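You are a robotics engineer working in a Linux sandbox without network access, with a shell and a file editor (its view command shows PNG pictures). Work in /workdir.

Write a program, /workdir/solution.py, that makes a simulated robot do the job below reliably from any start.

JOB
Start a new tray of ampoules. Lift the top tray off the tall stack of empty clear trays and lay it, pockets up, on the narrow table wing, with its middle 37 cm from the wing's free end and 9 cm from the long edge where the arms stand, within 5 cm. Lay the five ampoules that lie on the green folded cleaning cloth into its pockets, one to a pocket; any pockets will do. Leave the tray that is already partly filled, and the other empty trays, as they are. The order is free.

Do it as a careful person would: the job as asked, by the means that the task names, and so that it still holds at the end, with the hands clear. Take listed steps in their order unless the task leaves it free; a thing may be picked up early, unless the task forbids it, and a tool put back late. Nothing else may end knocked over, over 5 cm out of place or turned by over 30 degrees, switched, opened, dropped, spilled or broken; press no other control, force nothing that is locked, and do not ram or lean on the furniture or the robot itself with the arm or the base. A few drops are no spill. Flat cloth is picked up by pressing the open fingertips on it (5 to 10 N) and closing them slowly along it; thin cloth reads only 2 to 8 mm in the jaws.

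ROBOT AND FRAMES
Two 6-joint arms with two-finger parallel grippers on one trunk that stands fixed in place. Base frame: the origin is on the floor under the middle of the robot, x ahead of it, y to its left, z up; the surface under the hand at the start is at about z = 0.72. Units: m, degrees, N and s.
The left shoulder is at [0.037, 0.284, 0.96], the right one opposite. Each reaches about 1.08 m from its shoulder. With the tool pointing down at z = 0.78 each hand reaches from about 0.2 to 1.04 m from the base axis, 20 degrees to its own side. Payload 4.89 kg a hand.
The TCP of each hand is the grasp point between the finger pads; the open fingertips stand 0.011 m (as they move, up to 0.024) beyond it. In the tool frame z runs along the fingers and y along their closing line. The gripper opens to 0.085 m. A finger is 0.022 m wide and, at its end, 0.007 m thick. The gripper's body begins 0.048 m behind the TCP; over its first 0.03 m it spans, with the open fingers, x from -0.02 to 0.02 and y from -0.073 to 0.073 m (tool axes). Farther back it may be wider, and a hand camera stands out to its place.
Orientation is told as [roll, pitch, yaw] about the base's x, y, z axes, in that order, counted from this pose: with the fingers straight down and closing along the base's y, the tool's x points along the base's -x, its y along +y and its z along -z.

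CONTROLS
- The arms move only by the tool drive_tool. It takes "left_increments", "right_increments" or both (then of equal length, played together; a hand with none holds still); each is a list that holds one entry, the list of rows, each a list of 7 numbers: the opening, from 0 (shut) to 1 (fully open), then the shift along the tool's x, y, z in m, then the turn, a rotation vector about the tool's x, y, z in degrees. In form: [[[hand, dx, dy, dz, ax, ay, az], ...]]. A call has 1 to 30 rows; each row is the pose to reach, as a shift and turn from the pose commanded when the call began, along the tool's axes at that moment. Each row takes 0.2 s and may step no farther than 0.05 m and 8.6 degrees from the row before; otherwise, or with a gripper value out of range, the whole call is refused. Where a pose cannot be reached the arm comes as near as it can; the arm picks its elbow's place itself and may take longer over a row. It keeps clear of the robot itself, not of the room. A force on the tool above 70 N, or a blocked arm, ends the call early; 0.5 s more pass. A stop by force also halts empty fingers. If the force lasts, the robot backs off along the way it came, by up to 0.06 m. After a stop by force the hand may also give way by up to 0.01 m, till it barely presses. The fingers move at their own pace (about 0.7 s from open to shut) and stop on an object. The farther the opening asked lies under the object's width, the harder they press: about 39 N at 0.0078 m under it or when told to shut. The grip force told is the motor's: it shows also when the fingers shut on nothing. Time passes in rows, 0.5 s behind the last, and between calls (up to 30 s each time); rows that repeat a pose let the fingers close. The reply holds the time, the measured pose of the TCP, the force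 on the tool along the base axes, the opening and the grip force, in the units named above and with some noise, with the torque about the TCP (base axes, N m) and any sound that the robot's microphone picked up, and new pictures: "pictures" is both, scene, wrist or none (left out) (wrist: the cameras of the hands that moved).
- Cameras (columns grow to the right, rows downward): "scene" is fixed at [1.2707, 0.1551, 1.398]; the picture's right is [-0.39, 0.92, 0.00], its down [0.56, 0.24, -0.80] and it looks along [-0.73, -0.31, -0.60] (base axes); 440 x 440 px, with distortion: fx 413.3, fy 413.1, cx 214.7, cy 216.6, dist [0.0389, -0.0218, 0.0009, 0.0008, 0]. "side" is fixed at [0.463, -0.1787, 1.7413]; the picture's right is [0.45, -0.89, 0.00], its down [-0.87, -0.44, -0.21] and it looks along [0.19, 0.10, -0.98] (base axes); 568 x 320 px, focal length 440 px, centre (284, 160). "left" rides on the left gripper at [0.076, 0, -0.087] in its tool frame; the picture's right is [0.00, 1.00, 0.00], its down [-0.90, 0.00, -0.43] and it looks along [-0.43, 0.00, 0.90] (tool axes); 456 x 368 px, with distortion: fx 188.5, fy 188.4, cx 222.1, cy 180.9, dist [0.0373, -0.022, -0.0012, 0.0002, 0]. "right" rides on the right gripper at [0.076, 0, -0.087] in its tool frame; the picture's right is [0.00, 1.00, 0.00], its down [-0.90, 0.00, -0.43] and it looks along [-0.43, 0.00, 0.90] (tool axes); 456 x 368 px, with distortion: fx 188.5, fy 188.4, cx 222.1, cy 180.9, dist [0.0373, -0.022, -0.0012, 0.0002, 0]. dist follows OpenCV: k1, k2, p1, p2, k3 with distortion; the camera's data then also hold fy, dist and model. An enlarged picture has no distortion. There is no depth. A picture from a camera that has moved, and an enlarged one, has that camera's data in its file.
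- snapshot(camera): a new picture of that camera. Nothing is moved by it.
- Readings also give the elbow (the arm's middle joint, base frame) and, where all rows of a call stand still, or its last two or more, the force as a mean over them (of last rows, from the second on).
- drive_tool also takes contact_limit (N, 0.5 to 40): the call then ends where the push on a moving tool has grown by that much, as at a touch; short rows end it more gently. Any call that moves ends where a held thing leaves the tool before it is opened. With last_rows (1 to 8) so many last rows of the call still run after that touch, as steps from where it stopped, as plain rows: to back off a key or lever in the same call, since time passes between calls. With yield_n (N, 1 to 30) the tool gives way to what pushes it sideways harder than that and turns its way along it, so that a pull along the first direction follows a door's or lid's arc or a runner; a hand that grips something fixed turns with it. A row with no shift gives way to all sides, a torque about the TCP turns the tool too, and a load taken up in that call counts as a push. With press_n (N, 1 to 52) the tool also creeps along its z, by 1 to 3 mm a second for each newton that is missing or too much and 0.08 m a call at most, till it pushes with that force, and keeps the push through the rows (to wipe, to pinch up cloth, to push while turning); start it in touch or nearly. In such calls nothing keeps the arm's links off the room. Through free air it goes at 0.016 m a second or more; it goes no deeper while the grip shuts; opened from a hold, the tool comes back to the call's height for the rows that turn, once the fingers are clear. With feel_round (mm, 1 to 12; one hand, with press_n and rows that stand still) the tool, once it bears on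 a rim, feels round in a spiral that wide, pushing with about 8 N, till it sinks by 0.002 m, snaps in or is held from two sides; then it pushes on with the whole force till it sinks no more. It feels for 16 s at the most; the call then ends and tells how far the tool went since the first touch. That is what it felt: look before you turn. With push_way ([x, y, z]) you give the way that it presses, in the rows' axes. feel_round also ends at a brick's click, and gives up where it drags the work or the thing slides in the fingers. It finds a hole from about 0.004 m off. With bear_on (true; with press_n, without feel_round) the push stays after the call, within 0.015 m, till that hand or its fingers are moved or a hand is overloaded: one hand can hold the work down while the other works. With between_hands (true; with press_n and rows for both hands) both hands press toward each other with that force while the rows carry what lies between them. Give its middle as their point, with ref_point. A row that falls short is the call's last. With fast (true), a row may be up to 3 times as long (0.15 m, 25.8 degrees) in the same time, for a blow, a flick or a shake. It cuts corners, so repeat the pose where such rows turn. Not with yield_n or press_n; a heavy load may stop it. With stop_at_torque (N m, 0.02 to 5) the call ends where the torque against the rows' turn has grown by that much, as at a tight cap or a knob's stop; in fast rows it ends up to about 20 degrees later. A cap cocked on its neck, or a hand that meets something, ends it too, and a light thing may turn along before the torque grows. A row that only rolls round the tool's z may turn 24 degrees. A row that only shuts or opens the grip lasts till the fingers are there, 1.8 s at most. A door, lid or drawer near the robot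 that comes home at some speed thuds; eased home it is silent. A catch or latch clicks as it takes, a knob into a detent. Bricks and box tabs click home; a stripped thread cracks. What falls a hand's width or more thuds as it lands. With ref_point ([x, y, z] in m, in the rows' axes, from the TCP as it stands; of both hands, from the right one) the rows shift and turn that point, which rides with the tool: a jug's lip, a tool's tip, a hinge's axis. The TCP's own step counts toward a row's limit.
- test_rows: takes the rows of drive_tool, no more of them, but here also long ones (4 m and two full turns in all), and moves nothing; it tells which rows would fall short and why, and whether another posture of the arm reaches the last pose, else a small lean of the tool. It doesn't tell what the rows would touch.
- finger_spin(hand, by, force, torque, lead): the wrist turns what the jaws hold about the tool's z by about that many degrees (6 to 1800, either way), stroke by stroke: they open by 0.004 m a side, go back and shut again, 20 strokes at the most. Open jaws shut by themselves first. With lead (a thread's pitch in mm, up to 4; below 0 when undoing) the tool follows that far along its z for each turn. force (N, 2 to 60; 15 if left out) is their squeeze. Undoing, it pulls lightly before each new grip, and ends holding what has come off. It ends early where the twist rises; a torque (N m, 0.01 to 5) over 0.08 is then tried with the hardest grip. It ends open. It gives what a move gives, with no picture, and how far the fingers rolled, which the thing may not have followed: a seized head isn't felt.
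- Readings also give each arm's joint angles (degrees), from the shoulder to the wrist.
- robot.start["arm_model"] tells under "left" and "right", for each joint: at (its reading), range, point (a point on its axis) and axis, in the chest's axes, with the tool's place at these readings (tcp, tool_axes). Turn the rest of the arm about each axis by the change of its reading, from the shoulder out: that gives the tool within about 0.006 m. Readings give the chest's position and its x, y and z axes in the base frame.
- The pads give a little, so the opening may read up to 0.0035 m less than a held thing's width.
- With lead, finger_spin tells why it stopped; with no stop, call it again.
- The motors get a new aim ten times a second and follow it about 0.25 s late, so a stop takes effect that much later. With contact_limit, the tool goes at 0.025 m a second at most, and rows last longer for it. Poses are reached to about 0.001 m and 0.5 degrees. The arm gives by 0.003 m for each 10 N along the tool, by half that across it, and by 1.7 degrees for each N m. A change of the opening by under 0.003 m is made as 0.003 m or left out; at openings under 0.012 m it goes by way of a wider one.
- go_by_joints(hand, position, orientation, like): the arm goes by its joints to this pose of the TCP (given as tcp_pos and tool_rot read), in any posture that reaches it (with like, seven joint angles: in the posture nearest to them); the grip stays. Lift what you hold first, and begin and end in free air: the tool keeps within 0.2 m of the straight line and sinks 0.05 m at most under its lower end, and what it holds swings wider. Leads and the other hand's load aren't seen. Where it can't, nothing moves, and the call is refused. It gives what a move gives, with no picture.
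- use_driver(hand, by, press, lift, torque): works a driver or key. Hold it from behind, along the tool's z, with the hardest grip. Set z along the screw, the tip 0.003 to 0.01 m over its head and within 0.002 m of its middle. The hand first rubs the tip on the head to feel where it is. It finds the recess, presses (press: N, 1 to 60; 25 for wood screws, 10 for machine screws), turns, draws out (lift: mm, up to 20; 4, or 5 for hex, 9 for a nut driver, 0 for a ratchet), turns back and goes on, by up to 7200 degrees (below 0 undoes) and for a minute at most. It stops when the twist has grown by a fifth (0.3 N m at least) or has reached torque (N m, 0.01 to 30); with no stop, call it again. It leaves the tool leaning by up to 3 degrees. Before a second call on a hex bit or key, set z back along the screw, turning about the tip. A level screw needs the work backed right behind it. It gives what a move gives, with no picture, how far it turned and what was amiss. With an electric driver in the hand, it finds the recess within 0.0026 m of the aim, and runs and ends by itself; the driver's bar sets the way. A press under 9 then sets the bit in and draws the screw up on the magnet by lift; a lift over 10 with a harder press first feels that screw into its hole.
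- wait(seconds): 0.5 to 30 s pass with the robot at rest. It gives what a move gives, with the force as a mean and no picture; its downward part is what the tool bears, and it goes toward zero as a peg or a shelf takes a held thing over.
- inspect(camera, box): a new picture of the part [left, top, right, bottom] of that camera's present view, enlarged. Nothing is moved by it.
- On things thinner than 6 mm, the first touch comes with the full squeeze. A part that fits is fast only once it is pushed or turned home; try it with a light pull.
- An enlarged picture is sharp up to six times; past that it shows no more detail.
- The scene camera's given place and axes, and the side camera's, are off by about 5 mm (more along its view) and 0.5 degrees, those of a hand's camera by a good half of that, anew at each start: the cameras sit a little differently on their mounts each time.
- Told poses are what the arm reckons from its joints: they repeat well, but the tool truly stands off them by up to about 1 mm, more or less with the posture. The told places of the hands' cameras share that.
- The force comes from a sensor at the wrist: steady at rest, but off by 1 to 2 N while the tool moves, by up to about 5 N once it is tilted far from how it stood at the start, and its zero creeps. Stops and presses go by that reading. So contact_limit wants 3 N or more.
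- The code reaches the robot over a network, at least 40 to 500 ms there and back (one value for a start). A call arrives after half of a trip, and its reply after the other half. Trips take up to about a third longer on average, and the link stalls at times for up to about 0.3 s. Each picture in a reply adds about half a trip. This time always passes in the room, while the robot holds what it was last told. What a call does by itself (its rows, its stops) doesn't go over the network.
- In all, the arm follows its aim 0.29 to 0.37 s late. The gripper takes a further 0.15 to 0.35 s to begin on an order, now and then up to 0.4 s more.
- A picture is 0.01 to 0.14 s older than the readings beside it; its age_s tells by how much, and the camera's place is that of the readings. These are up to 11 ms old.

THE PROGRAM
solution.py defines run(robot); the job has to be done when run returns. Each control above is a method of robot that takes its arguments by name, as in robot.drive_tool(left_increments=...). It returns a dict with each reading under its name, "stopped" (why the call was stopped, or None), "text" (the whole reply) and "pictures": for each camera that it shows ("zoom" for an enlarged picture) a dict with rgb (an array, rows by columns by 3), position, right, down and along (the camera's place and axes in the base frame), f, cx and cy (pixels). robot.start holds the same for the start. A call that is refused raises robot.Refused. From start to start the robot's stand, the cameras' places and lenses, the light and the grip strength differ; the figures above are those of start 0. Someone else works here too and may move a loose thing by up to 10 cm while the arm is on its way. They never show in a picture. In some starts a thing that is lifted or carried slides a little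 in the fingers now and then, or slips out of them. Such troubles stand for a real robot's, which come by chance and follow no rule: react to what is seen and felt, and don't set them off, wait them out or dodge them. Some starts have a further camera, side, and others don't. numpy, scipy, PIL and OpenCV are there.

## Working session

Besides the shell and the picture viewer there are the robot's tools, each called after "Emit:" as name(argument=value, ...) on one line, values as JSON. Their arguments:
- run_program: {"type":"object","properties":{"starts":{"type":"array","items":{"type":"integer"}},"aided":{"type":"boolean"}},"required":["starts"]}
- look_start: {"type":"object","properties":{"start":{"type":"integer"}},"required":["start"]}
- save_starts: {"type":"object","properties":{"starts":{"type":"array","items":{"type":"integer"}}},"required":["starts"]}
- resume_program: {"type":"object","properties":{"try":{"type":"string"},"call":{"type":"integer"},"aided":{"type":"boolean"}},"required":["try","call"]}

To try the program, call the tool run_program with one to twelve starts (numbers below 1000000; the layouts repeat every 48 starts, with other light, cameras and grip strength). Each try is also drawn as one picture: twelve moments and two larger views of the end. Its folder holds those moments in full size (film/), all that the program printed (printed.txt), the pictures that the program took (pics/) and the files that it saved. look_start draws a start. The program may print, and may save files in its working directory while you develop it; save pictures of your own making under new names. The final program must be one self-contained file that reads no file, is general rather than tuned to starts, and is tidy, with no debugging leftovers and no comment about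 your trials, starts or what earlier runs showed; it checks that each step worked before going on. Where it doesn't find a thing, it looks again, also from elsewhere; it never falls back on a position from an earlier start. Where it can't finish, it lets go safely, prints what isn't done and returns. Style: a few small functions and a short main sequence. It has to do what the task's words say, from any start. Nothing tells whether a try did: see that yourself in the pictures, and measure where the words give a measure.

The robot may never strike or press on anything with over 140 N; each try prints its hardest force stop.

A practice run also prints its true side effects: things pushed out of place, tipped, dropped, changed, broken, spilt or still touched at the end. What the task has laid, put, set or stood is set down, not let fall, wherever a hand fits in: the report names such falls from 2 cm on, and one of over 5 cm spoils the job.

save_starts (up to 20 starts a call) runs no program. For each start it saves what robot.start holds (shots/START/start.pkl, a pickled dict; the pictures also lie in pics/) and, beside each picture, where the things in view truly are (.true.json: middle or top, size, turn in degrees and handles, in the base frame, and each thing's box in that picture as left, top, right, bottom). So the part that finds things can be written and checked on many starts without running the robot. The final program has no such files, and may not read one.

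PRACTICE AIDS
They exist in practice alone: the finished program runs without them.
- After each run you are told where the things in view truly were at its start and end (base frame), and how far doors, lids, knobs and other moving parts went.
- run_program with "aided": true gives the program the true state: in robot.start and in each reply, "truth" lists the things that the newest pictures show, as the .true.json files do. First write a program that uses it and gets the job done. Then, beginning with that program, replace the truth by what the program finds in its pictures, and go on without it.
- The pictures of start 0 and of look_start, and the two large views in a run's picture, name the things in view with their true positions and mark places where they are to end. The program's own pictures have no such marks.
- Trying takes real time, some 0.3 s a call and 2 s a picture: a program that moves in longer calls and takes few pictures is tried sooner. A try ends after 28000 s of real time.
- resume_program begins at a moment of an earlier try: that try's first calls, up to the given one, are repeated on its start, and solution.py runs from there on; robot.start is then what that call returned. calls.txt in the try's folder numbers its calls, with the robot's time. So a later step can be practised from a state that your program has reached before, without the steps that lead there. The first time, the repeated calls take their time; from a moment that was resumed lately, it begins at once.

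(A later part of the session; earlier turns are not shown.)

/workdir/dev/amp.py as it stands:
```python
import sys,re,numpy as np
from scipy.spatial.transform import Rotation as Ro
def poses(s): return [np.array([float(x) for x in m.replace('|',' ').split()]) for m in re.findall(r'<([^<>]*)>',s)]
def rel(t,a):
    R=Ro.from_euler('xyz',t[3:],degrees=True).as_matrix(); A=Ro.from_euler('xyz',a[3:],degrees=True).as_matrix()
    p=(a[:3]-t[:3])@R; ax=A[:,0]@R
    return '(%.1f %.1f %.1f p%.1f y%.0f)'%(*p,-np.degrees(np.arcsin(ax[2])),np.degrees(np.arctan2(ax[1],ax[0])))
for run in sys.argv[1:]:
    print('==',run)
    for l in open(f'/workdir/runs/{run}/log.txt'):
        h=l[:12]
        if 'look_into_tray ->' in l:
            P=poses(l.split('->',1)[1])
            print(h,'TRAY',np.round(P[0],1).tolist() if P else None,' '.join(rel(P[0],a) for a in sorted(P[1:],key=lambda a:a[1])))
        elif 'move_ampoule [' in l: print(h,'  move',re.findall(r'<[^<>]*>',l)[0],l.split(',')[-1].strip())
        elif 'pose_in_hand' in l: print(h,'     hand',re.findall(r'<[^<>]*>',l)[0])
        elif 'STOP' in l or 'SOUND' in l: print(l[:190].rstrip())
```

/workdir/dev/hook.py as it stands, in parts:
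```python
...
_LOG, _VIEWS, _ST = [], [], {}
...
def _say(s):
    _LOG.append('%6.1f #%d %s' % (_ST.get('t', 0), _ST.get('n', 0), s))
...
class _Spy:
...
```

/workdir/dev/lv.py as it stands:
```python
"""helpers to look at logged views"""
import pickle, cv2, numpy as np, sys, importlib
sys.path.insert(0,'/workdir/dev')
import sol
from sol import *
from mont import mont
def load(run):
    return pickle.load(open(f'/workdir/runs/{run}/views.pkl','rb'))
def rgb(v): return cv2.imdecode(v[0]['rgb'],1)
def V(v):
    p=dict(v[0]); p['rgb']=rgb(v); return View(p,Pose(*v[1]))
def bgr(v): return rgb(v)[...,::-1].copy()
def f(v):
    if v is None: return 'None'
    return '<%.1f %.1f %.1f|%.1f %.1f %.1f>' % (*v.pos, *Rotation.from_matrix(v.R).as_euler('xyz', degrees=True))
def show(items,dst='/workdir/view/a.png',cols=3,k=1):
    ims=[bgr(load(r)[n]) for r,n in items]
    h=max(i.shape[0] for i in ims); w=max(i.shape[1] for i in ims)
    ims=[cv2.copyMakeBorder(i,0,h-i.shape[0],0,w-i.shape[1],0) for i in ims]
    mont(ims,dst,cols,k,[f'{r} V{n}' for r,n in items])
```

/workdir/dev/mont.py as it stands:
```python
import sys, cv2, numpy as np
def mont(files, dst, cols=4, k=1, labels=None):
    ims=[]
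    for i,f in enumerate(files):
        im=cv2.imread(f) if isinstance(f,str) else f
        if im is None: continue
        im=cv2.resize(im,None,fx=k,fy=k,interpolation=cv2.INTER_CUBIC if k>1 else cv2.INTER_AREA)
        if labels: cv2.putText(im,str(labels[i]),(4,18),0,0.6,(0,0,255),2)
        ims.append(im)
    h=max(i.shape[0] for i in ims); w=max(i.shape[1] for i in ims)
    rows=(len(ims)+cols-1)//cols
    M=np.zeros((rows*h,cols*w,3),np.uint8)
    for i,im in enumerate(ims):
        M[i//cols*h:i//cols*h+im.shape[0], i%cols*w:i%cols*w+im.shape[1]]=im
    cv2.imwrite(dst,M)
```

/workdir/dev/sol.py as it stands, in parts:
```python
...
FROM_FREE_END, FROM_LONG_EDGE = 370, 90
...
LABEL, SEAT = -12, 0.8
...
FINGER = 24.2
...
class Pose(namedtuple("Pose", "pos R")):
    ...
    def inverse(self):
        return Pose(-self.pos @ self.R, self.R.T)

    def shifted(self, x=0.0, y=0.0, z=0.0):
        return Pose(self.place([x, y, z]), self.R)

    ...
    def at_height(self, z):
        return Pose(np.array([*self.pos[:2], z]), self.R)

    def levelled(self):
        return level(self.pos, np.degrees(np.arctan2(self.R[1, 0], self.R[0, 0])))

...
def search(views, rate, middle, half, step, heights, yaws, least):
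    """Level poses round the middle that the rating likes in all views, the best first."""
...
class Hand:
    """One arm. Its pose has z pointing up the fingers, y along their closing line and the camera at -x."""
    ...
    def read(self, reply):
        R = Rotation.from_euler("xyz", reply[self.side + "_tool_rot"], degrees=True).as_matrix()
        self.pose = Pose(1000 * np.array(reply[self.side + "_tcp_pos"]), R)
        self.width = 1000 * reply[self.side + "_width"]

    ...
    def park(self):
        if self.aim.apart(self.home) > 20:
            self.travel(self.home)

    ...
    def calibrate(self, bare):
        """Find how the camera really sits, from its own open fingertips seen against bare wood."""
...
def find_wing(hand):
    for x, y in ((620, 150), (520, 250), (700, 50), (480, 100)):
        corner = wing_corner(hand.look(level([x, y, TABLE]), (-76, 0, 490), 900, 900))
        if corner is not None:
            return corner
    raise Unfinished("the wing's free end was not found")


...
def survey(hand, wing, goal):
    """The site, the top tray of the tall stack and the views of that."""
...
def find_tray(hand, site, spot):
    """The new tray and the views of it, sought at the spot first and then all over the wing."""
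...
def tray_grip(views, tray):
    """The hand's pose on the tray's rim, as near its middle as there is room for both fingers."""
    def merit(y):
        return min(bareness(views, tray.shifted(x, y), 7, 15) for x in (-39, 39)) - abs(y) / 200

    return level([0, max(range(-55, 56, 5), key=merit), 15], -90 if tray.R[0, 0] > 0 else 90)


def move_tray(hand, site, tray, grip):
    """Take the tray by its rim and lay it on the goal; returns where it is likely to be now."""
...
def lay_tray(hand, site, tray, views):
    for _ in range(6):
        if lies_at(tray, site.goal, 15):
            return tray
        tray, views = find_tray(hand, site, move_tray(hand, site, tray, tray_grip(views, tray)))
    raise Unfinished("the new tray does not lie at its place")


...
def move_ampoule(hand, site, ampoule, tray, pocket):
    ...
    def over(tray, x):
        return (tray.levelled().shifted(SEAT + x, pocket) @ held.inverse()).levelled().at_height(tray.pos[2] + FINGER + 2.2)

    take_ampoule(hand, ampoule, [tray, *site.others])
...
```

Emit:
run_program(starts=[2,3,4,5], aided=true)

```text
start 2: the program ran to its end; ended at 248 s after 138 calls; force stops 0; side effects: none; picture: runs/017_start2/film.png
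truly, at the start (base frame, m): empty ampoule tray middle [0.806, -0.079, 0.771], turned -88.0 degrees; narrow table wing top [0.69, -0.03, 0.72], turned -90.0 degrees; ampoule middle [0.636, 0.095, 0.745], turned -90.0 degrees; empty ampoule tray top [0.806, -0.079, 0.768], turned -88.0 degrees; ampoule middle [0.636, 0.14, 0.745], turned -90.0 degrees; ampoule middle [0.636, 0.185, 0.745], turned -90.0 degrees; ampoule middle [0.636, 0.23, 0.745], turned -90.0 degrees; ampoule middle [0.696, 0.16, 0.745], turned -90.0 degrees; long carton flap middle [0.646, -0.378, 0.798], turned to 204.1 degrees (shut 0.0, open 170.0); empty ampoule tray middle [0.739, -0.252, 0.73], turned -179.0 degrees; empty ampoule tray middle [0.74, -0.252, 0.723], turned -178.0 degrees; folded cleaning cloth middle [0.63, 0.16, 0.73], turned -90.0 degrees; ampoule middle [0.675, -0.154, 0.726], turned -87.0 degrees; ampoule middle [0.674, -0.141, 0.726], turned -87.0 degrees; begun ampoule tray middle [0.674, -0.148, 0.723], turned -87.0 degrees; ampoule middle [0.673, -0.128, 0.726], turned -87.0 degrees
truly, at the end (base frame, m): empty ampoule tray middle [0.594, -0.076, 0.723], turned -90.0 degrees; narrow table wing top [0.69, -0.03, 0.72], turned -90.0 degrees; ampoule middle [0.595, -0.134, 0.726], turned -90.0 degrees; empty ampoule tray top [0.594, -0.076, 0.721], turned -90.0 degrees; ampoule middle [0.595, -0.109, 0.726], turned -90.0 degrees; ampoule middle [0.595, -0.056, 0.726], turned -90.0 degrees; ampoule middle [0.595, -0.031, 0.726], turned -91.0 degrees; ampoule middle [0.594, -0.083, 0.726], turned -91.0 degrees; short carton flap middle [0.513, -0.559, 0.824], turned to 3.9 degrees (shut 0.0, open 170.0); ampoule middle [0.604, -0.467, 0.779], turned 79.0 degrees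; ampoule middle [0.547, -0.535, 0.769], turned -104.0 degrees; ampoule middle [0.596, -0.524, 0.78], turned -21.0 degrees; ampoule middle [0.571, -0.562, 0.778], turned -66.0 degrees; ampoule middle [0.57, -0.551, 0.775], turned -67.0 degrees; ampoule middle [0.622, -0.478, 0.778], turned 106.0 degrees; ampoule middle [0.618, -0.47, 0.772], turned 101.0 degrees
truly, parts that move: long carton flap turns from 0 (shut) to 170 (open) degrees: 204.1 at the start, 204.1 to 204.1 on the way, 204.1 at the end; short carton flap turns from 0 (shut) to 170 (open) degrees: 3.9 at the start, 3.9 to 3.9 on the way, 3.9 at the end; carton side panel turns from 86 (shut) to 0 (open) degrees: 0.9 at the start, 0.9 to 0.9 on the way, 0.9 at the end; carton front panel turns from 86 (shut) to 0 (open) degrees: 0.9 at the start, 0.9 to 0.9 on the way, 0.9 at the end; carton side panel turns from 86 (shut) to 0 (open) degrees: 0.9 at the start, 0.9 to 0.9 on the way, 0.9 at the end; carton end flap turns from 0 (shut) to 92 (open) degrees: 0 at the start, 0 to 0 on the way, 0 at the end; carton side panel turns from 86 (shut) to 0 (open) degrees: 0.9 at the start, 0.9 to 0.9 on the way, 0.9 at the end
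Done: the new tray lies at its place with five ampoules in its pockets.
t 248.3 trays 1 amps 5 nudges 0 slips 0

start 3: the program ran to its end; ended at 234 s after 138 calls; force stops 0; side effects: none; picture: runs/017_start3/film.png
truly, at the start (base frame, m): empty ampoule tray middle [0.906, -0.129, 0.771], turned -88.0 degrees; narrow table wing top [0.79, -0.08, 0.72], turned -90.0 degrees; ampoule middle [0.736, 0.045, 0.745], turned -90.0 degrees; empty ampoule tray top [0.906, -0.129, 0.768], turned -88.0 degrees; ampoule middle [0.736, 0.09, 0.745], turned -90.0 degrees; ampoule middle [0.736, 0.135, 0.745], turned -90.0 degrees; ampoule middle [0.736, 0.18, 0.745], turned -90.0 degrees; ampoule middle [0.796, 0.11, 0.745], turned -90.0 degrees; long carton flap middle [0.746, -0.428, 0.798], turned to 204.1 degrees (shut 0.0, open 170.0); folded cleaning cloth middle [0.73, 0.11, 0.73], turned -90.0 degrees; ampoule middle [0.775, -0.204, 0.726], turned -87.0 degrees; ampoule middle [0.774, -0.191, 0.726], turned -87.0 degrees; ampoule middle [0.773, -0.178, 0.726], turned -87.0 degrees; begun ampoule tray middle [0.774, -0.198, 0.723], turned -87.0 degrees; ampoule middle [0.773, -0.165, 0.726], turned -87.0 degrees; ampoule middle [0.772, -0.152, 0.726], turned -87.0 degrees
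truly, at the end (base frame, m): empty ampoule tray middle [0.691, -0.121, 0.723], turned -90.0 degrees; narrow table wing top [0.79, -0.08, 0.72], turned -90.0 degrees; ampoule middle [0.692, -0.18, 0.726], turned -91.0 degrees; empty ampoule tray top [0.691, -0.121, 0.721], turned -90.0 degrees; ampoule middle [0.691, -0.154, 0.726], turned -91.0 degrees; ampoule middle [0.691, -0.102, 0.726], turned -90.0 degrees; ampoule middle [0.691, -0.076, 0.726], turned -91.0 degrees; ampoule middle [0.691, -0.128, 0.726], turned -90.0 degrees; short carton flap middle [0.613, -0.609, 0.824], turned to 3.9 degrees (shut 0.0, open 170.0); ampoule middle [0.639, -0.54, 0.769], turned -29.0 degrees; ampoule middle [0.658, -0.532, 0.776], turned -54.0 degrees; ampoule middle [0.667, -0.5, 0.774], turned 80.0 degrees; ampoule middle [0.658, -0.553, 0.773], turned 87.0 degrees; ampoule middle [0.668, -0.535, 0.769], turned -53.0 degrees; ampoule middle [0.679, -0.493, 0.769], turned -90.0 degrees; ampoule middle [0.692, -0.508, 0.769], turned -86.0 degrees
truly, parts that move: long carton flap turns from 0 (shut) to 170 (open) degrees: 204.1 at the start, 204.1 to 204.1 on the way, 204.1 at the end; short carton flap turns from 0 (shut) to 170 (open) degrees: 3.9 at the start, 3.9 to 3.9 on the way, 3.9 at the end; carton side panel turns from 86 (shut) to 0 (open) degrees: 0.9 at the start, 0.9 to 0.9 on the way, 0.9 at the end; carton front panel turns from 86 (shut) to 0 (open) degrees: 0.9 at the start, 0.9 to 0.9 on the way, 0.9 at the end; carton end flap turns from 0 (shut) to 92 (open) degrees: 0 at the start, 0 to 0 on the way, 0 at the end; carton end flap turns from 0 (shut) to 92 (open) degrees: 0 at the start, 0 to 0 on the way, 0 at the end; carton end flap turns from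 0 (shut) to 92 (open) degrees: 0 at the start, 0 to 0 on the way, 0 at the end
Done: the new tray lies at its place with five ampoules in its pockets.
t 233.7 trays 1 amps 5 nudges 0 slips 0

start 4: the program ran to its end; ended at 241 s after 138 calls; force stops 0; side effects: none; picture: runs/017_start4/film.png
truly, at the start (base frame, m): empty ampoule tray middle [0.806, -0.129, 0.771], turned -88.0 degrees; narrow table wing top [0.69, -0.08, 0.72], turned -90.0 degrees; ampoule middle [0.636, 0.045, 0.745], turned -90.0 degrees; empty ampoule tray top [0.806, -0.129, 0.768], turned -88.0 degrees; ampoule middle [0.636, 0.09, 0.745], turned -90.0 degrees; ampoule middle [0.636, 0.135, 0.745], turned -90.0 degrees; ampoule middle [0.636, 0.18, 0.745], turned -90.0 degrees; ampoule middle [0.696, 0.11, 0.745], turned -90.0 degrees; long carton flap middle [0.646, -0.428, 0.798], turned to 204.1 degrees (shut 0.0, open 170.0); ampoule middle [0.679, -0.51, 0.779], turned -40.0 degrees; ampoule middle [0.694, -0.511, 0.781], turned 138.0 degrees; ampoule middle [0.645, -0.526, 0.776], turned 96.0 degrees; ampoule middle [0.678, -0.523, 0.776], turned -42.0 degrees; ampoule middle [0.604, -0.517, 0.779], turned 79.0 degrees; empty ampoule tray middle [0.74, -0.302, 0.73], turned -179.0 degrees; ampoule middle [0.682, -0.534, 0.779], turned -25.0 degrees
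truly, at the end (base frame, m): empty ampoule tray middle [0.59, -0.123, 0.723], turned -90.0 degrees; narrow table wing top [0.69, -0.08, 0.72], turned -90.0 degrees; ampoule middle [0.591, -0.181, 0.726], turned -89.0 degrees; empty ampoule tray top [0.59, -0.123, 0.721], turned -90.0 degrees; ampoule middle [0.591, -0.155, 0.726], turned -89.0 degrees; ampoule middle [0.589, -0.103, 0.726], turned -90.0 degrees; ampoule middle [0.591, -0.077, 0.726], turned -89.0 degrees; ampoule middle [0.591, -0.129, 0.726], turned -89.0 degrees; short carton flap middle [0.514, -0.609, 0.824], turned to 3.9 degrees (shut 0.0, open 170.0); ampoule middle [0.558, -0.532, 0.776], turned -54.0 degrees; ampoule middle [0.539, -0.54, 0.769], turned -29.0 degrees; ampoule middle [0.604, -0.517, 0.779], turned 79.0 degrees; long carton flap middle [0.646, -0.428, 0.798], turned to 204.1 degrees (shut 0.0, open 170.0); ampoule middle [0.568, -0.535, 0.769], turned -53.0 degrees; ampoule middle [0.558, -0.553, 0.773], turned 87.0 degrees; ampoule middle [0.553, -0.575, 0.769], turned 84.0 degrees
truly, parts that move: long carton flap turns from 0 (shut) to 170 (open) degrees: 204.1 at the start, 204.1 to 204.1 on the way, 204.1 at the end; short carton flap turns from 0 (shut) to 170 (open) degrees: 3.9 at the start, 3.9 to 3.9 on the way, 3.9 at the end; carton side panel turns from 86 (shut) to 0 (open) degrees: 0.9 at the start, 0.9 to 0.9 on the way, 0.9 at the end; carton front panel turns from 86 (shut) to 0 (open) degrees: 0.9 at the start, 0.9 to 0.9 on the way, 0.9 at the end; carton end flap turns from 0 (shut) to 92 (open) degrees: 0 at the start, 0 to 0 on the way, 0 at the end; carton end flap turns from 0 (shut) to 92 (open) degrees: 0 at the start, 0 to 0 on the way, 0 at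 the end; carton side panel turns from 86 (shut) to 0 (open) degrees: 0.9 at the start, 0.9 to 0.9 on the way, 0.9 at the end; carton side panel turns from 86 (shut) to 0 (open) degrees: 0.9 at the start, 0.9 to 0.9 on the way, 0.9 at the end
Done: the new tray lies at its place with five ampoules in its pockets.
t 240.6 trays 1 amps 5 nudges 0 slips 0

start 5: the program ran to its end; ended at 238 s after 140 calls; force stops 0; side effects: none; picture: runs/017_start5/film.png
truly, at the start (base frame, m): empty ampoule tray middle [0.856, -0.129, 0.771], turned -88.0 degrees; narrow table wing top [0.74, -0.08, 0.72], turned -90.0 degrees; ampoule middle [0.686, 0.045, 0.745], turned -90.0 degrees; empty ampoule tray top [0.856, -0.129, 0.768], turned -88.0 degrees; ampoule middle [0.686, 0.09, 0.745], turned -90.0 degrees; ampoule middle [0.686, 0.135, 0.745], turned -90.0 degrees; ampoule middle [0.686, 0.18, 0.745], turned -90.0 degrees; ampoule middle [0.746, 0.11, 0.745], turned -90.0 degrees; ampoule middle [0.723, -0.178, 0.726], turned -87.0 degrees; ampoule middle [0.724, -0.191, 0.726], turned -87.0 degrees; ampoule middle [0.723, -0.165, 0.726], turned -87.0 degrees; ampoule middle [0.725, -0.204, 0.726], turned -87.0 degrees; ampoule middle [0.722, -0.152, 0.726], turned -87.0 degrees; ampoule middle [0.721, -0.139, 0.726], turned -87.0 degrees; begun ampoule tray middle [0.724, -0.198, 0.723], turned -87.0 degrees; long carton flap middle [0.696, -0.428, 0.798], turned to 204.1 degrees (shut 0.0, open 170.0)
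truly, at the end (base frame, m): empty ampoule tray middle [0.638, -0.126, 0.723], turned -90.0 degrees; narrow table wing top [0.74, -0.08, 0.72], turned -90.0 degrees; ampoule middle [0.639, -0.185, 0.726], turned -91.0 degrees; empty ampoule tray top [0.638, -0.126, 0.721], turned -90.0 degrees; ampoule middle [0.639, -0.158, 0.726], turned -89.0 degrees; ampoule middle [0.639, -0.106, 0.726], turned -89.0 degrees; ampoule middle [0.639, -0.081, 0.726], turned -91.0 degrees; ampoule middle [0.639, -0.132, 0.726], turned -90.0 degrees; short carton flap middle [0.563, -0.609, 0.824], turned to 3.9 degrees (shut 0.0, open 170.0); ampoule middle [0.608, -0.532, 0.776], turned -54.0 degrees; ampoule middle [0.608, -0.553, 0.773], turned 87.0 degrees; ampoule middle [0.654, -0.517, 0.779], turned 79.0 degrees; long carton flap middle [0.696, -0.428, 0.798], turned to 204.1 degrees (shut 0.0, open 170.0); ampoule middle [0.631, -0.568, 0.78], turned -113.0 degrees; ampoule middle [0.646, -0.574, 0.78], turned -21.0 degrees; ampoule middle [0.668, -0.52, 0.772], turned 101.0 degrees
truly, parts that move: long carton flap turns from 0 (shut) to 170 (open) degrees: 204.1 at the start, 204.1 to 204.1 on the way, 204.1 at the end; short carton flap turns from 0 (shut) to 170 (open) degrees: 3.9 at the start, 3.9 to 3.9 on the way, 3.9 at the end; carton end flap turns from 0 (shut) to 92 (open) degrees: 0 at the start, 0 to 0 on the way, 0 at the end; carton side panel turns from 86 (shut) to 0 (open) degrees: 0.9 at the start, 0.9 to 0.9 on the way, 0.9 at the end; carton side panel turns from 86 (shut) to 0 (open) degrees: 0.9 at the start, 0.9 to 0.9 on the way, 0.9 at the end; carton front panel turns from 86 (shut) to 0 (open) degrees: 0.9 at the start, 0.9 to 0.9 on the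 way, 0.9 at the end; carton end flap turns from 0 (shut) to 92 (open) degrees: 0 at the start, 0 to 0 on the way, 0 at the end; carton end flap turns from 0 (shut) to 92 (open) degrees: 0 at the start, 0 to 0 on the way, 0 at the end
Done: the new tray lies at its place with five ampoules in its pockets.
t 238.4 trays 1 amps 5 nudges 0 slips 0
```

```bash
cd /workdir; cp dev/sol.py dev/sol_v2.py; python dev/amp.py 017_start2 017_start3 017_start4 017_start5 | grep -v ' move ' | cut -c1-200 | awk '/TRAY/{n++; if(n%6!=1 && n%6!=0) next} {print}'; grep -A19 -m2 'move_ampoule \[' runs/017_start2/log.txt | tail -20| cut -c1-170;  grep -A9 'move_tray \[' runs/017_start4/log.txt | cut -c1-170
```

```text
== 017_start2
  43.2 #20   r 6 rows open 54 -> [594.2 -74.5 741.8] [0.0, -0.3, -89.9] w 60.0 gf 20.0 F [0.1, 0.1, 0.4] lim STOP stopped in row 6 (right hand): the force on the tool changed by as much as w
  63.6 #32 l TRAY [593.5, -76.2, 726.2, -0.1, -0.3, -0.2] 
 241.9 #137  TRAY [593.5, -76.2, 726.0, 0.0, -0.6, -0.1] (1.9 -58.4 -0.1 p-0.1 y0) (1.7 -32.5 -0.1 p-0.2 y-0) (1.3 -6.6 0.1 p-0.6 y-1) (1.5 19.7 0.2 p-0.3 y0) (1.7 45.3 0.3 p0.3 y-1)
== 017_start3
  40.5 #20   r 6 rows open 54 -> [ 690.5 -122.   742.9] [0.0, 0.0, -90.1] w 60.0 gf 24.3 F [-0.2, 0.2, 0.8] lim STOP stopped in row 6 (right hand): the force on the tool changed by as much a
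  60.2 #32 l TRAY [690.9, -121.1, 726.5, -0.0, -0.0, 0.1] 
 227.3 #137  TRAY [690.9, -120.8, 726.3, -0.0, -0.4, 0.0] (1.8 -58.8 -0.3 p-0.2 y-1) (1.4 -32.6 -0.2 p-0.8 y-0) (1.3 -6.2 -0.2 p-1.1 y0) (1.2 19.4 -0.1 p-0.7 y-0) (0.9 45.4 -0.1 p-0.3 y-1)
== 017_start4
  42.0 #20   r 6 rows open 54 -> [ 590.4 -121.5  742.8] [0.1, 0.0, -90.0] w 59.9 gf 21.2 F [0.0, 0.3, 0.8] lim STOP stopped in row 6 (right hand): the force on the tool changed by as much as
  61.9 #32 l TRAY [590.5, -122.7, 726.3, 0.1, -0.2, -0.0] 
 234.3 #137  TRAY [590.2, -122.7, 726.5, 0.2, -0.3, -0.0] (1.1 -58.0 0.4 p-0.8 y1) (1.5 -32.2 0.3 p-0.3 y0) (1.2 -6.1 0.5 p-0.7 y1) (-0.4 19.5 0.6 p-0.7 y0) (1.6 45.7 0.3 p0.2 y1)
== 017_start5
  44.9 #22   r 6 rows open 54 -> [ 637.9 -126.   742.7] [0.0, 0.1, -89.9] w 60.0 gf 17.2 F [0.0, 0.2, 0.1] lim STOP stopped in row 6 (right hand): the force on the tool changed by as much as
  64.9 #34 l TRAY [637.7, -125.9, 726.4, -0.0, 0.6, 0.1] 
 231.9 #139  TRAY [637.5, -125.9, 726.5, 0.0, 0.0, 0.1] (1.5 -58.6 0.1 p-1.6 y-1) (1.5 -32.1 0.2 p-1.2 y1) (1.4 -6.5 0.3 p-1.3 y0) (1.8 19.8 0.4 p-1.1 y1) (1.7 45.2 0.4 p-0.4 y-1)
 107.2 #59 move_ampoule [left, site, <636.6 139.7 744.8|0.0 -0.5 -0.4>, <593.7 -76.1 725.9|-0.1 -0.4 -0.1>, -32.50]
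 109.9 #60   l 5 rows open 23 -> [636.8 139.5 787.3] [-0.1, 10.0, -0.5] w 23.6 gf 0.0 F [1.5, 0.4, 0.7]  
 113.0 #61   l 11 rows open 23 -> [633.4 139.7 766. ] [-0.1, 10.0, -0.5] w 23.6 gf 0.0 F [1.0, 0.9, 0.5] lim 
 119.1 #62   l 2 rows open 4 -> [633.5 139.7 765.9] [-0.1, 10.0, -0.5] w 10.4 gf 9.2 F [0.9, 1.0, 0.7]  
 120.3 #63   l 2 rows open 4 -> [633.  139.5 781.4] [-0.1, 10.0, -0.5] w 10.4 gf 9.8 F [1.3, 0.3, -0.7]  
 124.0 #64   l 14 rows open 4 -> [ 595.4 -108.2  782.2] [-0.1, -0.2, -0.3] w 10.4 gf 10.0 F [1.0, 0.6, -0.4]  
 124.0 #65 V19
 125.8 #66   l 3 rows open 4 -> [ 594.6 -108.9  763.2] [-0.1, 0.0, -0.8] w 10.4 gf 10.2 F [0.8, 0.6, 0.1]  
 127.6 #67   l 5 rows open 4 -> [ 594.5 -109.1  752.5] [-0.1, 0.0, -0.8] w 10.4 gf 9.3 F [0.5, 0.0, 0.3] lim 
 129.5 #68   l 5 rows open 4 -> [ 587.3 -109.3  753. ] [-0.1, 0.0, -0.8] w 10.4 gf 10.0 F [1.2, 0.2, -0.4]  
 131.2 #69   l 2 rows open 16 -> [ 587.3 -109.2  753. ] [-0.1, 0.0, -0.8] w 15.6 gf 0.0 F [0.9, 0.7, -0.3]  
 132.6 #70   l 3 rows open 16 -> [ 587.7 -109.   767.5] [-0.1, 0.0, -0.8] w 15.6 gf 0.0 F [0.3, -0.3, -0.8]  
 132.6 #70 move_ampoule -> None
 134.7 #71   l 6 rows open 85 -> [662.3 -57.1 787.6] [-0.1, -0.1, -0.3] w 85.2 gf 0.0 F [0.6, -0.4, -0.1]  
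 134.7 #72 V20
 136.9 #73   l 5 rows open 85 -> [601.8 -97.2 787.6] [-0.1, -0.1, -0.3] w 85.2 gf 0.0 F [0.9, 0.4, 0.1]  
 136.9 #74 V21
 136.9 #74 look_into_tray -> [<593.4 -76.1 726.1|-0.0 -0.4 -0.1>, [<594.9 -108.7 726.0|0.0 -0.7 -0.4>, <595.2 -134.6 725.8|0.0 -0.5 -0.1>]]
 141.3 #75   l 9 rows open 85 -> [665.8 154.9 901.4] [0.0, 0.1, 0.1] w 85.2 gf 0.0 F [1.1, -0.4, -0.6]  
 141.3 #76 V22
  24.2 #14 move_tray [right, site, <804.5 -127.9 774.5|0.2 -3.8 2.2>, <0.0 0.0 15.0|0.0 0.0 -90.0>]
  28.1 #15   r 3 rows open 70 -> [ 801.7 -127.6  814.7] [3.7, 0.3, -88.0] w 70.4 gf 0.1 F [-0.3, 0.5, -0.2]  
  31.4 #16   r 13 rows open 70 -> [ 803.8 -128.   789.8] [3.6, 0.3, -88.0] w 70.0 gf 0.2 F [0.4, 0.9, 0.3] lim 
  33.9 #17   r 2 rows open 54 -> [ 803.8 -128.   790.2] [3.7, 0.3, -88.0] w 59.9 gf 21.4 F [0.4, 0.9, 0.5]  
  35.0 #18   r 2 rows open 54 -> [ 803.6 -128.   801.6] [3.6, 0.3, -88.0] w 59.9 gf 20.9 F [0.3, 0.7, -1.4]  
  39.8 #19   r 20 rows open 54 -> [ 589.6 -122.   751.4] [0.0, -0.1, -90.0] w 59.9 gf 21.2 F [-0.5, 0.6, -0.5]  
  42.0 #20   r 6 rows open 54 -> [ 590.4 -121.5  742.8] [0.1, 0.0, -90.0] w 59.9 gf 21.2 F [0.0, 0.3, 0.8] lim STOP stopped in row 6 (right hand): the force on the tool c
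  43.1 #21   r 2 rows open 54 -> [ 590.2 -121.8  743.9] [0.0, -0.1, -89.9] w 59.9 gf 21.2 F [0.1, 0.7, -0.3]  
  44.8 #22   r 2 rows open 70 -> [ 590.2 -121.9  743.9] [0.0, -0.1, -90.0] w 70.0 gf 0.1 F [0.0, 1.0, 0.0]  
  46.4 #23   r 4 rows open 70 -> [ 590.  -121.6  769.1] [0.0, -0.1, -90.0] w 70.0 gf 0.1 F [-0.1, 0.9, -0.6]  
```

```bash
cd /workdir/dev; python - <<'E'
s=open('sol.py').read()
old="        return (tray.levelled().shifted(SEAT + x, pocket) @ held.inverse()).levelled().at_height(tray.pos[2] + FINGER + 2.2)\n"
assert old in s
s=s.replace(old,"        return tray.levelled().shifted(SEAT + x - held.pos[0], pocket - held.pos[1], FINGER + 2.2)\n")
open('sol.py','w').write(s)
E
cat > drop_tray.py <<'E'

# ======== practice: let the tray fall on the way, to try the recovery ========
_DROP = {}
_call0 = _Spy.__getattr__
def _call1(s, name):
    inner = _call0(s, name)
    def call(**k):
        key = _DROP.get('side', 'right') + '_increments'
        if name == 'drive_tool' and _DROP.get('at') is not None and key in k and len(k[key][0]) > 8 and abs(k[key][0][0][0] * 85 - _DROP['shut']) < 0.1:
            rows, at = [list(r) for r in k[key][0]], _DROP.pop('at')
            at = min(at, len(rows) - 1)
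            for r in rows[at:]: r[0] = (_DROP['shut'] + 18) / 85
            inner(**{key: [rows[:at + 3]]})
            out = inner(**{key: [[[_DROP['shut'] / 85, 0, 0, 0, 0, 0, 0]] * 2]})
            out['stopped'] = 'dropped'; _say('DROPPED at row %d' % at)
            return out
        return inner(**k)
    return call
_Spy.__getattr__ = _call1
def _truth(name):
    return [(t['centre'], t['yaw'], t['tilt']) for t in (_ST.get('truth') or []) if t['name'] == name and 'centre' in t]
def _run(robot):
    rng = np.random.default_rng(int(robot.start['pictures']['scene']['rgb'].sum()))
    left, right = Hand(robot, "left"), Hand(robot, "right")
    left.other, right.other = right, left
    wing = find_wing(left); goal = wing.shifted(FROM_LONG_EDGE, -FROM_FREE_END)
    right.calibrate(goal)
    site, top, views = survey(right, wing, goal); tray = top
    try:
        for n in range(5):
            at = int(rng.choice([1, 2, 2, 3, 3, 4, 5, 7])); _DROP.update(at=at, shut=54); n0 = sum('move_tray [' in l for l in _LOG)
            print('drop', at, end=' ')
            tray = lay_tray(right, site, tray, views)
            print('ok in', sum('move_tray [' in l for l in _LOG) - n0, end='; ')
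            tray, views = find_tray(right, site, tray)
            back = site._replace(goal=top.shifted(z=-7), lane=site.lane.at_height(top.pos[2] - 20), others=site.others + [tray.at_height(top.pos[2])])
            move_tray(right, back, tray, tray_grip(views, tray))
            tray, views = find_tray(right, site, top)
    except Unfinished as why:
        print('Not done:', why)
    right.park()
E
cat sol.py hook.py drop_tray.py > ../solution.py
```

```text
(no output)
```

Emit:
run_program(starts=[2,3,4,5], aided=true)

```text
start 2: the program ran to its end; ended at 59 s after 32 calls; force stops 0; side effects: none; picture: runs/018_start2/film.png
truly, at the start (base frame, m): empty ampoule tray middle [0.806, -0.079, 0.771], turned -88.0 degrees; narrow table wing top [0.69, -0.03, 0.72], turned -90.0 degrees; ampoule middle [0.636, 0.095, 0.745], turned -90.0 degrees; empty ampoule tray top [0.806, -0.079, 0.768], turned -88.0 degrees; ampoule middle [0.636, 0.14, 0.745], turned -90.0 degrees; ampoule middle [0.636, 0.185, 0.745], turned -90.0 degrees; ampoule middle [0.636, 0.23, 0.745], turned -90.0 degrees; ampoule middle [0.696, 0.16, 0.745], turned -90.0 degrees; long carton flap middle [0.646, -0.378, 0.798], turned to 204.1 degrees (shut 0.0, open 170.0); empty ampoule tray middle [0.739, -0.252, 0.73], turned -179.0 degrees; empty ampoule tray middle [0.74, -0.252, 0.723], turned -178.0 degrees; folded cleaning cloth middle [0.63, 0.16, 0.73], turned -90.0 degrees; ampoule middle [0.675, -0.154, 0.726], turned -87.0 degrees; ampoule middle [0.674, -0.141, 0.726], turned -87.0 degrees; begun ampoule tray middle [0.674, -0.148, 0.723], turned -87.0 degrees; ampoule middle [0.673, -0.128, 0.726], turned -87.0 degrees
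truly, at the end (base frame, m): empty ampoule tray middle [0.737, -0.041, 0.726], turned -87.0 degrees; narrow table wing top [0.69, -0.03, 0.72], turned -90.0 degrees; ampoule middle [0.636, 0.095, 0.745], turned -90.0 degrees; empty ampoule tray top [0.737, -0.041, 0.724], turned -87.0 degrees; ampoule middle [0.636, 0.14, 0.745], turned -90.0 degrees; ampoule middle [0.636, 0.185, 0.745], turned -90.0 degrees; ampoule middle [0.636, 0.23, 0.745], turned -90.0 degrees; ampoule middle [0.696, 0.16, 0.745], turned -90.0 degrees; short carton flap middle [0.513, -0.559, 0.824], turned to 3.9 degrees (shut 0.0, open 170.0); ampoule middle [0.604, -0.467, 0.779], turned 79.0 degrees; ampoule middle [0.547, -0.535, 0.769], turned -104.0 degrees; ampoule middle [0.596, -0.524, 0.78], turned -21.0 degrees; ampoule middle [0.571, -0.562, 0.778], turned -66.0 degrees; ampoule middle [0.57, -0.551, 0.775], turned -67.0 degrees; ampoule middle [0.622, -0.478, 0.778], turned 106.0 degrees; ampoule middle [0.618, -0.47, 0.772], turned 101.0 degrees
truly, parts that move: long carton flap turns from 0 (shut) to 170 (open) degrees: 204.1 at the start, 204.1 to 204.1 on the way, 204.1 at the end; short carton flap turns from 0 (shut) to 170 (open) degrees: 3.9 at the start, 3.9 to 3.9 on the way, 3.9 at the end; carton side panel turns from 86 (shut) to 0 (open) degrees: 0.9 at the start, 0.9 to 0.9 on the way, 0.9 at the end; carton front panel turns from 86 (shut) to 0 (open) degrees: 0.9 at the start, 0.9 to 0.9 on the way, 0.9 at the end; carton end flap turns from 0 (shut) to 92 (open) degrees: 0 at the start, 0 to 0 on the way, 0 at the end
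drop 2 Not done: the new tray was not found again
t 59.1 trays 1 amps 0 nudges 0 slips 0

start 3: the program ran to its end; ended at 205 s after 118 calls; force stops 0; side effects: none; picture: runs/018_start3/film.png
truly, at the start (base frame, m): empty ampoule tray middle [0.906, -0.129, 0.771], turned -88.0 degrees; narrow table wing top [0.79, -0.08, 0.72], turned -90.0 degrees; ampoule middle [0.736, 0.045, 0.745], turned -90.0 degrees; empty ampoule tray top [0.906, -0.129, 0.768], turned -88.0 degrees; ampoule middle [0.736, 0.09, 0.745], turned -90.0 degrees; ampoule middle [0.736, 0.135, 0.745], turned -90.0 degrees; ampoule middle [0.736, 0.18, 0.745], turned -90.0 degrees; ampoule middle [0.796, 0.11, 0.745], turned -90.0 degrees; long carton flap middle [0.746, -0.428, 0.798], turned to 204.1 degrees (shut 0.0, open 170.0); folded cleaning cloth middle [0.73, 0.11, 0.73], turned -90.0 degrees; ampoule middle [0.775, -0.204, 0.726], turned -87.0 degrees; ampoule middle [0.774, -0.191, 0.726], turned -87.0 degrees; ampoule middle [0.773, -0.178, 0.726], turned -87.0 degrees; begun ampoule tray middle [0.774, -0.198, 0.723], turned -87.0 degrees; ampoule middle [0.773, -0.165, 0.726], turned -87.0 degrees; ampoule middle [0.772, -0.152, 0.726], turned -87.0 degrees
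truly, at the end (base frame, m): empty ampoule tray middle [0.856, -0.106, 0.746], turned -89.0 degrees; narrow table wing top [0.79, -0.08, 0.72], turned -90.0 degrees; ampoule middle [0.736, 0.045, 0.745], turned -90.0 degrees; empty ampoule tray top [0.858, -0.106, 0.745], turned -89.0 degrees; ampoule middle [0.736, 0.09, 0.745], turned -90.0 degrees; ampoule middle [0.736, 0.135, 0.745], turned -90.0 degrees; ampoule middle [0.736, 0.18, 0.745], turned -90.0 degrees; ampoule middle [0.796, 0.11, 0.745], turned -90.0 degrees; short carton flap middle [0.613, -0.609, 0.824], turned to 3.9 degrees (shut 0.0, open 170.0); ampoule middle [0.639, -0.54, 0.769], turned -29.0 degrees; ampoule middle [0.658, -0.532, 0.776], turned -54.0 degrees; ampoule middle [0.667, -0.5, 0.774], turned 80.0 degrees; ampoule middle [0.658, -0.553, 0.773], turned 87.0 degrees; ampoule middle [0.668, -0.535, 0.769], turned -53.0 degrees; ampoule middle [0.679, -0.493, 0.769], turned -90.0 degrees; ampoule middle [0.692, -0.508, 0.769], turned -86.0 degrees
truly, parts that move: long carton flap turns from 0 (shut) to 170 (open) degrees: 204.1 at the start, 204.1 to 204.1 on the way, 204.1 at the end; short carton flap turns from 0 (shut) to 170 (open) degrees: 3.9 at the start, 3.9 to 3.9 on the way, 3.9 at the end; carton side panel turns from 86 (shut) to 0 (open) degrees: 0.9 at the start, 0.9 to 0.9 on the way, 0.9 at the end; carton end flap turns from 0 (shut) to 92 (open) degrees: 0 at the start, 0 to 0 on the way, 0 at the end
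drop 3 ok in 2; drop 5 ok in 2; drop 2 Not done: the new tray was not found again
t 204.6 trays 7 amps 0 nudges 0 slips 0

start 4: the program ran to its end; ended at 136 s after 75 calls; force stops 0; side effects: none; picture: runs/018_start4/film.png
truly, at the start (base frame, m): empty ampoule tray middle [0.806, -0.129, 0.771], turned -88.0 degrees; narrow table wing top [0.69, -0.08, 0.72], turned -90.0 degrees; ampoule middle [0.636, 0.045, 0.745], turned -90.0 degrees; empty ampoule tray top [0.806, -0.129, 0.768], turned -88.0 degrees; ampoule middle [0.636, 0.09, 0.745], turned -90.0 degrees; ampoule middle [0.636, 0.135, 0.745], turned -90.0 degrees; ampoule middle [0.636, 0.18, 0.745], turned -90.0 degrees; ampoule middle [0.696, 0.11, 0.745], turned -90.0 degrees; long carton flap middle [0.646, -0.428, 0.798], turned to 204.1 degrees (shut 0.0, open 170.0); ampoule middle [0.679, -0.51, 0.779], turned -40.0 degrees; ampoule middle [0.694, -0.511, 0.781], turned 138.0 degrees; ampoule middle [0.645, -0.526, 0.776], turned 96.0 degrees; ampoule middle [0.678, -0.523, 0.776], turned -42.0 degrees; ampoule middle [0.604, -0.517, 0.779], turned 79.0 degrees; empty ampoule tray middle [0.74, -0.302, 0.73], turned -179.0 degrees; ampoule middle [0.682, -0.534, 0.779], turned -25.0 degrees
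truly, at the end (base frame, m): empty ampoule tray middle [0.737, -0.072, 0.729], turned -93.0 degrees; narrow table wing top [0.69, -0.08, 0.72], turned -90.0 degrees; ampoule middle [0.636, 0.045, 0.745], turned -90.0 degrees; empty ampoule tray top [0.737, -0.072, 0.727], turned -93.0 degrees; ampoule middle [0.636, 0.09, 0.745], turned -90.0 degrees; ampoule middle [0.636, 0.135, 0.745], turned -90.0 degrees; ampoule middle [0.636, 0.18, 0.745], turned -90.0 degrees; ampoule middle [0.696, 0.11, 0.745], turned -90.0 degrees; short carton flap middle [0.514, -0.609, 0.824], turned to 3.9 degrees (shut 0.0, open 170.0); ampoule middle [0.558, -0.532, 0.776], turned -54.0 degrees; ampoule middle [0.539, -0.54, 0.769], turned -29.0 degrees; ampoule middle [0.604, -0.517, 0.779], turned 79.0 degrees; long carton flap middle [0.646, -0.428, 0.798], turned to 204.1 degrees (shut 0.0, open 170.0); ampoule middle [0.568, -0.535, 0.769], turned -53.0 degrees; ampoule middle [0.558, -0.553, 0.773], turned 87.0 degrees; ampoule middle [0.553, -0.575, 0.769], turned 84.0 degrees
truly, parts that move: long carton flap turns from 0 (shut) to 170 (open) degrees: 204.1 at the start, 204.1 to 204.1 on the way, 204.1 at the end; short carton flap turns from 0 (shut) to 170 (open) degrees: 3.9 at the start, 3.9 to 3.9 on the way, 3.9 at the end; carton end flap turns from 0 (shut) to 92 (open) degrees: 0 at the start, 0 to 0 on the way, 0 at the end; carton side panel turns from 86 (shut) to 0 (open) degrees: 0.9 at the start, 0.9 to 0.9 on the way, 0.9 at the end
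drop 2 ok in 2; drop 4 Not done: the new tray was not found again
t 135.4 trays 4 amps 0 nudges 0 slips 0

start 5: the program ran to its end; ended at 58 s after 34 calls; force stops 0; side effects: none; picture: runs/018_start5/film.png
truly, at the start (base frame, m): empty ampoule tray middle [0.856, -0.129, 0.771], turned -88.0 degrees; narrow table wing top [0.74, -0.08, 0.72], turned -90.0 degrees; ampoule middle [0.686, 0.045, 0.745], turned -90.0 degrees; empty ampoule tray top [0.856, -0.129, 0.768], turned -88.0 degrees; ampoule middle [0.686, 0.09, 0.745], turned -90.0 degrees; ampoule middle [0.686, 0.135, 0.745], turned -90.0 degrees; ampoule middle [0.686, 0.18, 0.745], turned -90.0 degrees; ampoule middle [0.746, 0.11, 0.745], turned -90.0 degrees; ampoule middle [0.723, -0.178, 0.726], turned -87.0 degrees; ampoule middle [0.724, -0.191, 0.726], turned -87.0 degrees; ampoule middle [0.723, -0.165, 0.726], turned -87.0 degrees; ampoule middle [0.725, -0.204, 0.726], turned -87.0 degrees; ampoule middle [0.722, -0.152, 0.726], turned -87.0 degrees; ampoule middle [0.721, -0.139, 0.726], turned -87.0 degrees; begun ampoule tray middle [0.724, -0.198, 0.723], turned -87.0 degrees; long carton flap middle [0.696, -0.428, 0.798], turned to 204.1 degrees (shut 0.0, open 170.0)
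truly, at the end (base frame, m): empty ampoule tray middle [0.787, -0.1, 0.727], turned -87.0 degrees; narrow table wing top [0.74, -0.08, 0.72], turned -90.0 degrees; ampoule middle [0.686, 0.045, 0.745], turned -90.0 degrees; empty ampoule tray top [0.788, -0.1, 0.725], turned -87.0 degrees; ampoule middle [0.686, 0.09, 0.745], turned -90.0 degrees; ampoule middle [0.686, 0.135, 0.745], turned -90.0 degrees; ampoule middle [0.686, 0.18, 0.745], turned -90.0 degrees; ampoule middle [0.746, 0.11, 0.745], turned -90.0 degrees; short carton flap middle [0.563, -0.609, 0.824], turned to 3.9 degrees (shut 0.0, open 170.0); ampoule middle [0.608, -0.532, 0.776], turned -54.0 degrees; ampoule middle [0.608, -0.553, 0.773], turned 87.0 degrees; ampoule middle [0.654, -0.517, 0.779], turned 79.0 degrees; long carton flap middle [0.696, -0.428, 0.798], turned to 204.1 degrees (shut 0.0, open 170.0); ampoule middle [0.631, -0.568, 0.78], turned -113.0 degrees; ampoule middle [0.646, -0.574, 0.78], turned -21.0 degrees; ampoule middle [0.668, -0.52, 0.772], turned 101.0 degrees
truly, parts that move: long carton flap turns from 0 (shut) to 170 (open) degrees: 204.1 at the start, 204.1 to 204.1 on the way, 204.1 at the end; short carton flap turns from 0 (shut) to 170 (open) degrees: 3.9 at the start, 3.9 to 3.9 on the way, 3.9 at the end; carton end flap turns from 0 (shut) to 92 (open) degrees: 0 at the start, 0 to 0 on the way, 0 at the end; carton side panel turns from 86 (shut) to 0 (open) degrees: 0.9 at the start, 0.9 to 0.9 on the way, 0.9 at the end
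drop 2 Not done: the new tray was not found again
t 58.3 trays 1 amps 0 nudges 0 slips 0
```

```bash
cd /workdir/dev; cat > drops.py <<'E'
from lv import *
import re,glob
def cases(pattern):
    out=[]
    for d in sorted(glob.glob(f'/workdir/runs/{pattern}')):
        run=d.split('/')[-1]; L=open(d+'/log.txt').read().split('\n'); D=load(run)
        for i,l in enumerate(L):
            if 'DROPPED' in l or 'held thing left' in l:
                vs=[int(x.split('V')[-1]) for x in L[i:] if re.search(r' V\d+$',x)][:2]
                T=[t for n in vs for t in (D[n][2] or []) if t['name']=='empty ampoule tray' and 'centre' in t]
                out.append((run,vs,T,l))
    return out
if __name__=='__main__':
    C=cases(sys.argv[1]); items=[]
    for run,vs,T,l in C:
        print(run,vs,l[-16:],[(t['centre'],t['yaw'],t['tilt']) for t in T[:1]]); items+=[(run,n) for n in vs]
    show(items,cols=4,k=0.7)
E
python drops.py '018_*'
```

```text
018_start2 [5, 6] DROPPED at row 2 [([0.737, -0.041, 0.726], -87.0, 6)]
018_start3 [5, 6] DROPPED at row 3 [([0.832, -0.092, 0.723], -87.0, 0)]
018_start3 [13, 14] DROPPED at row 5 [([0.823, -0.056, 0.726], -91.0, 3)]
018_start3 [21, 22] DROPPED at row 2 [([0.856, -0.106, 0.746], -89.0, 55)]
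018_start4 [5, 6] DROPPED at row 2 [([0.733, -0.093, 0.723], -88.0, 0)]
018_start4 [13, 14] DROPPED at row 4 [([0.737, -0.072, 0.729], -93.0, 12)]
018_start5 [6, 7] DROPPED at row 2 [([0.787, -0.1, 0.727], -87.0, 7)]
```

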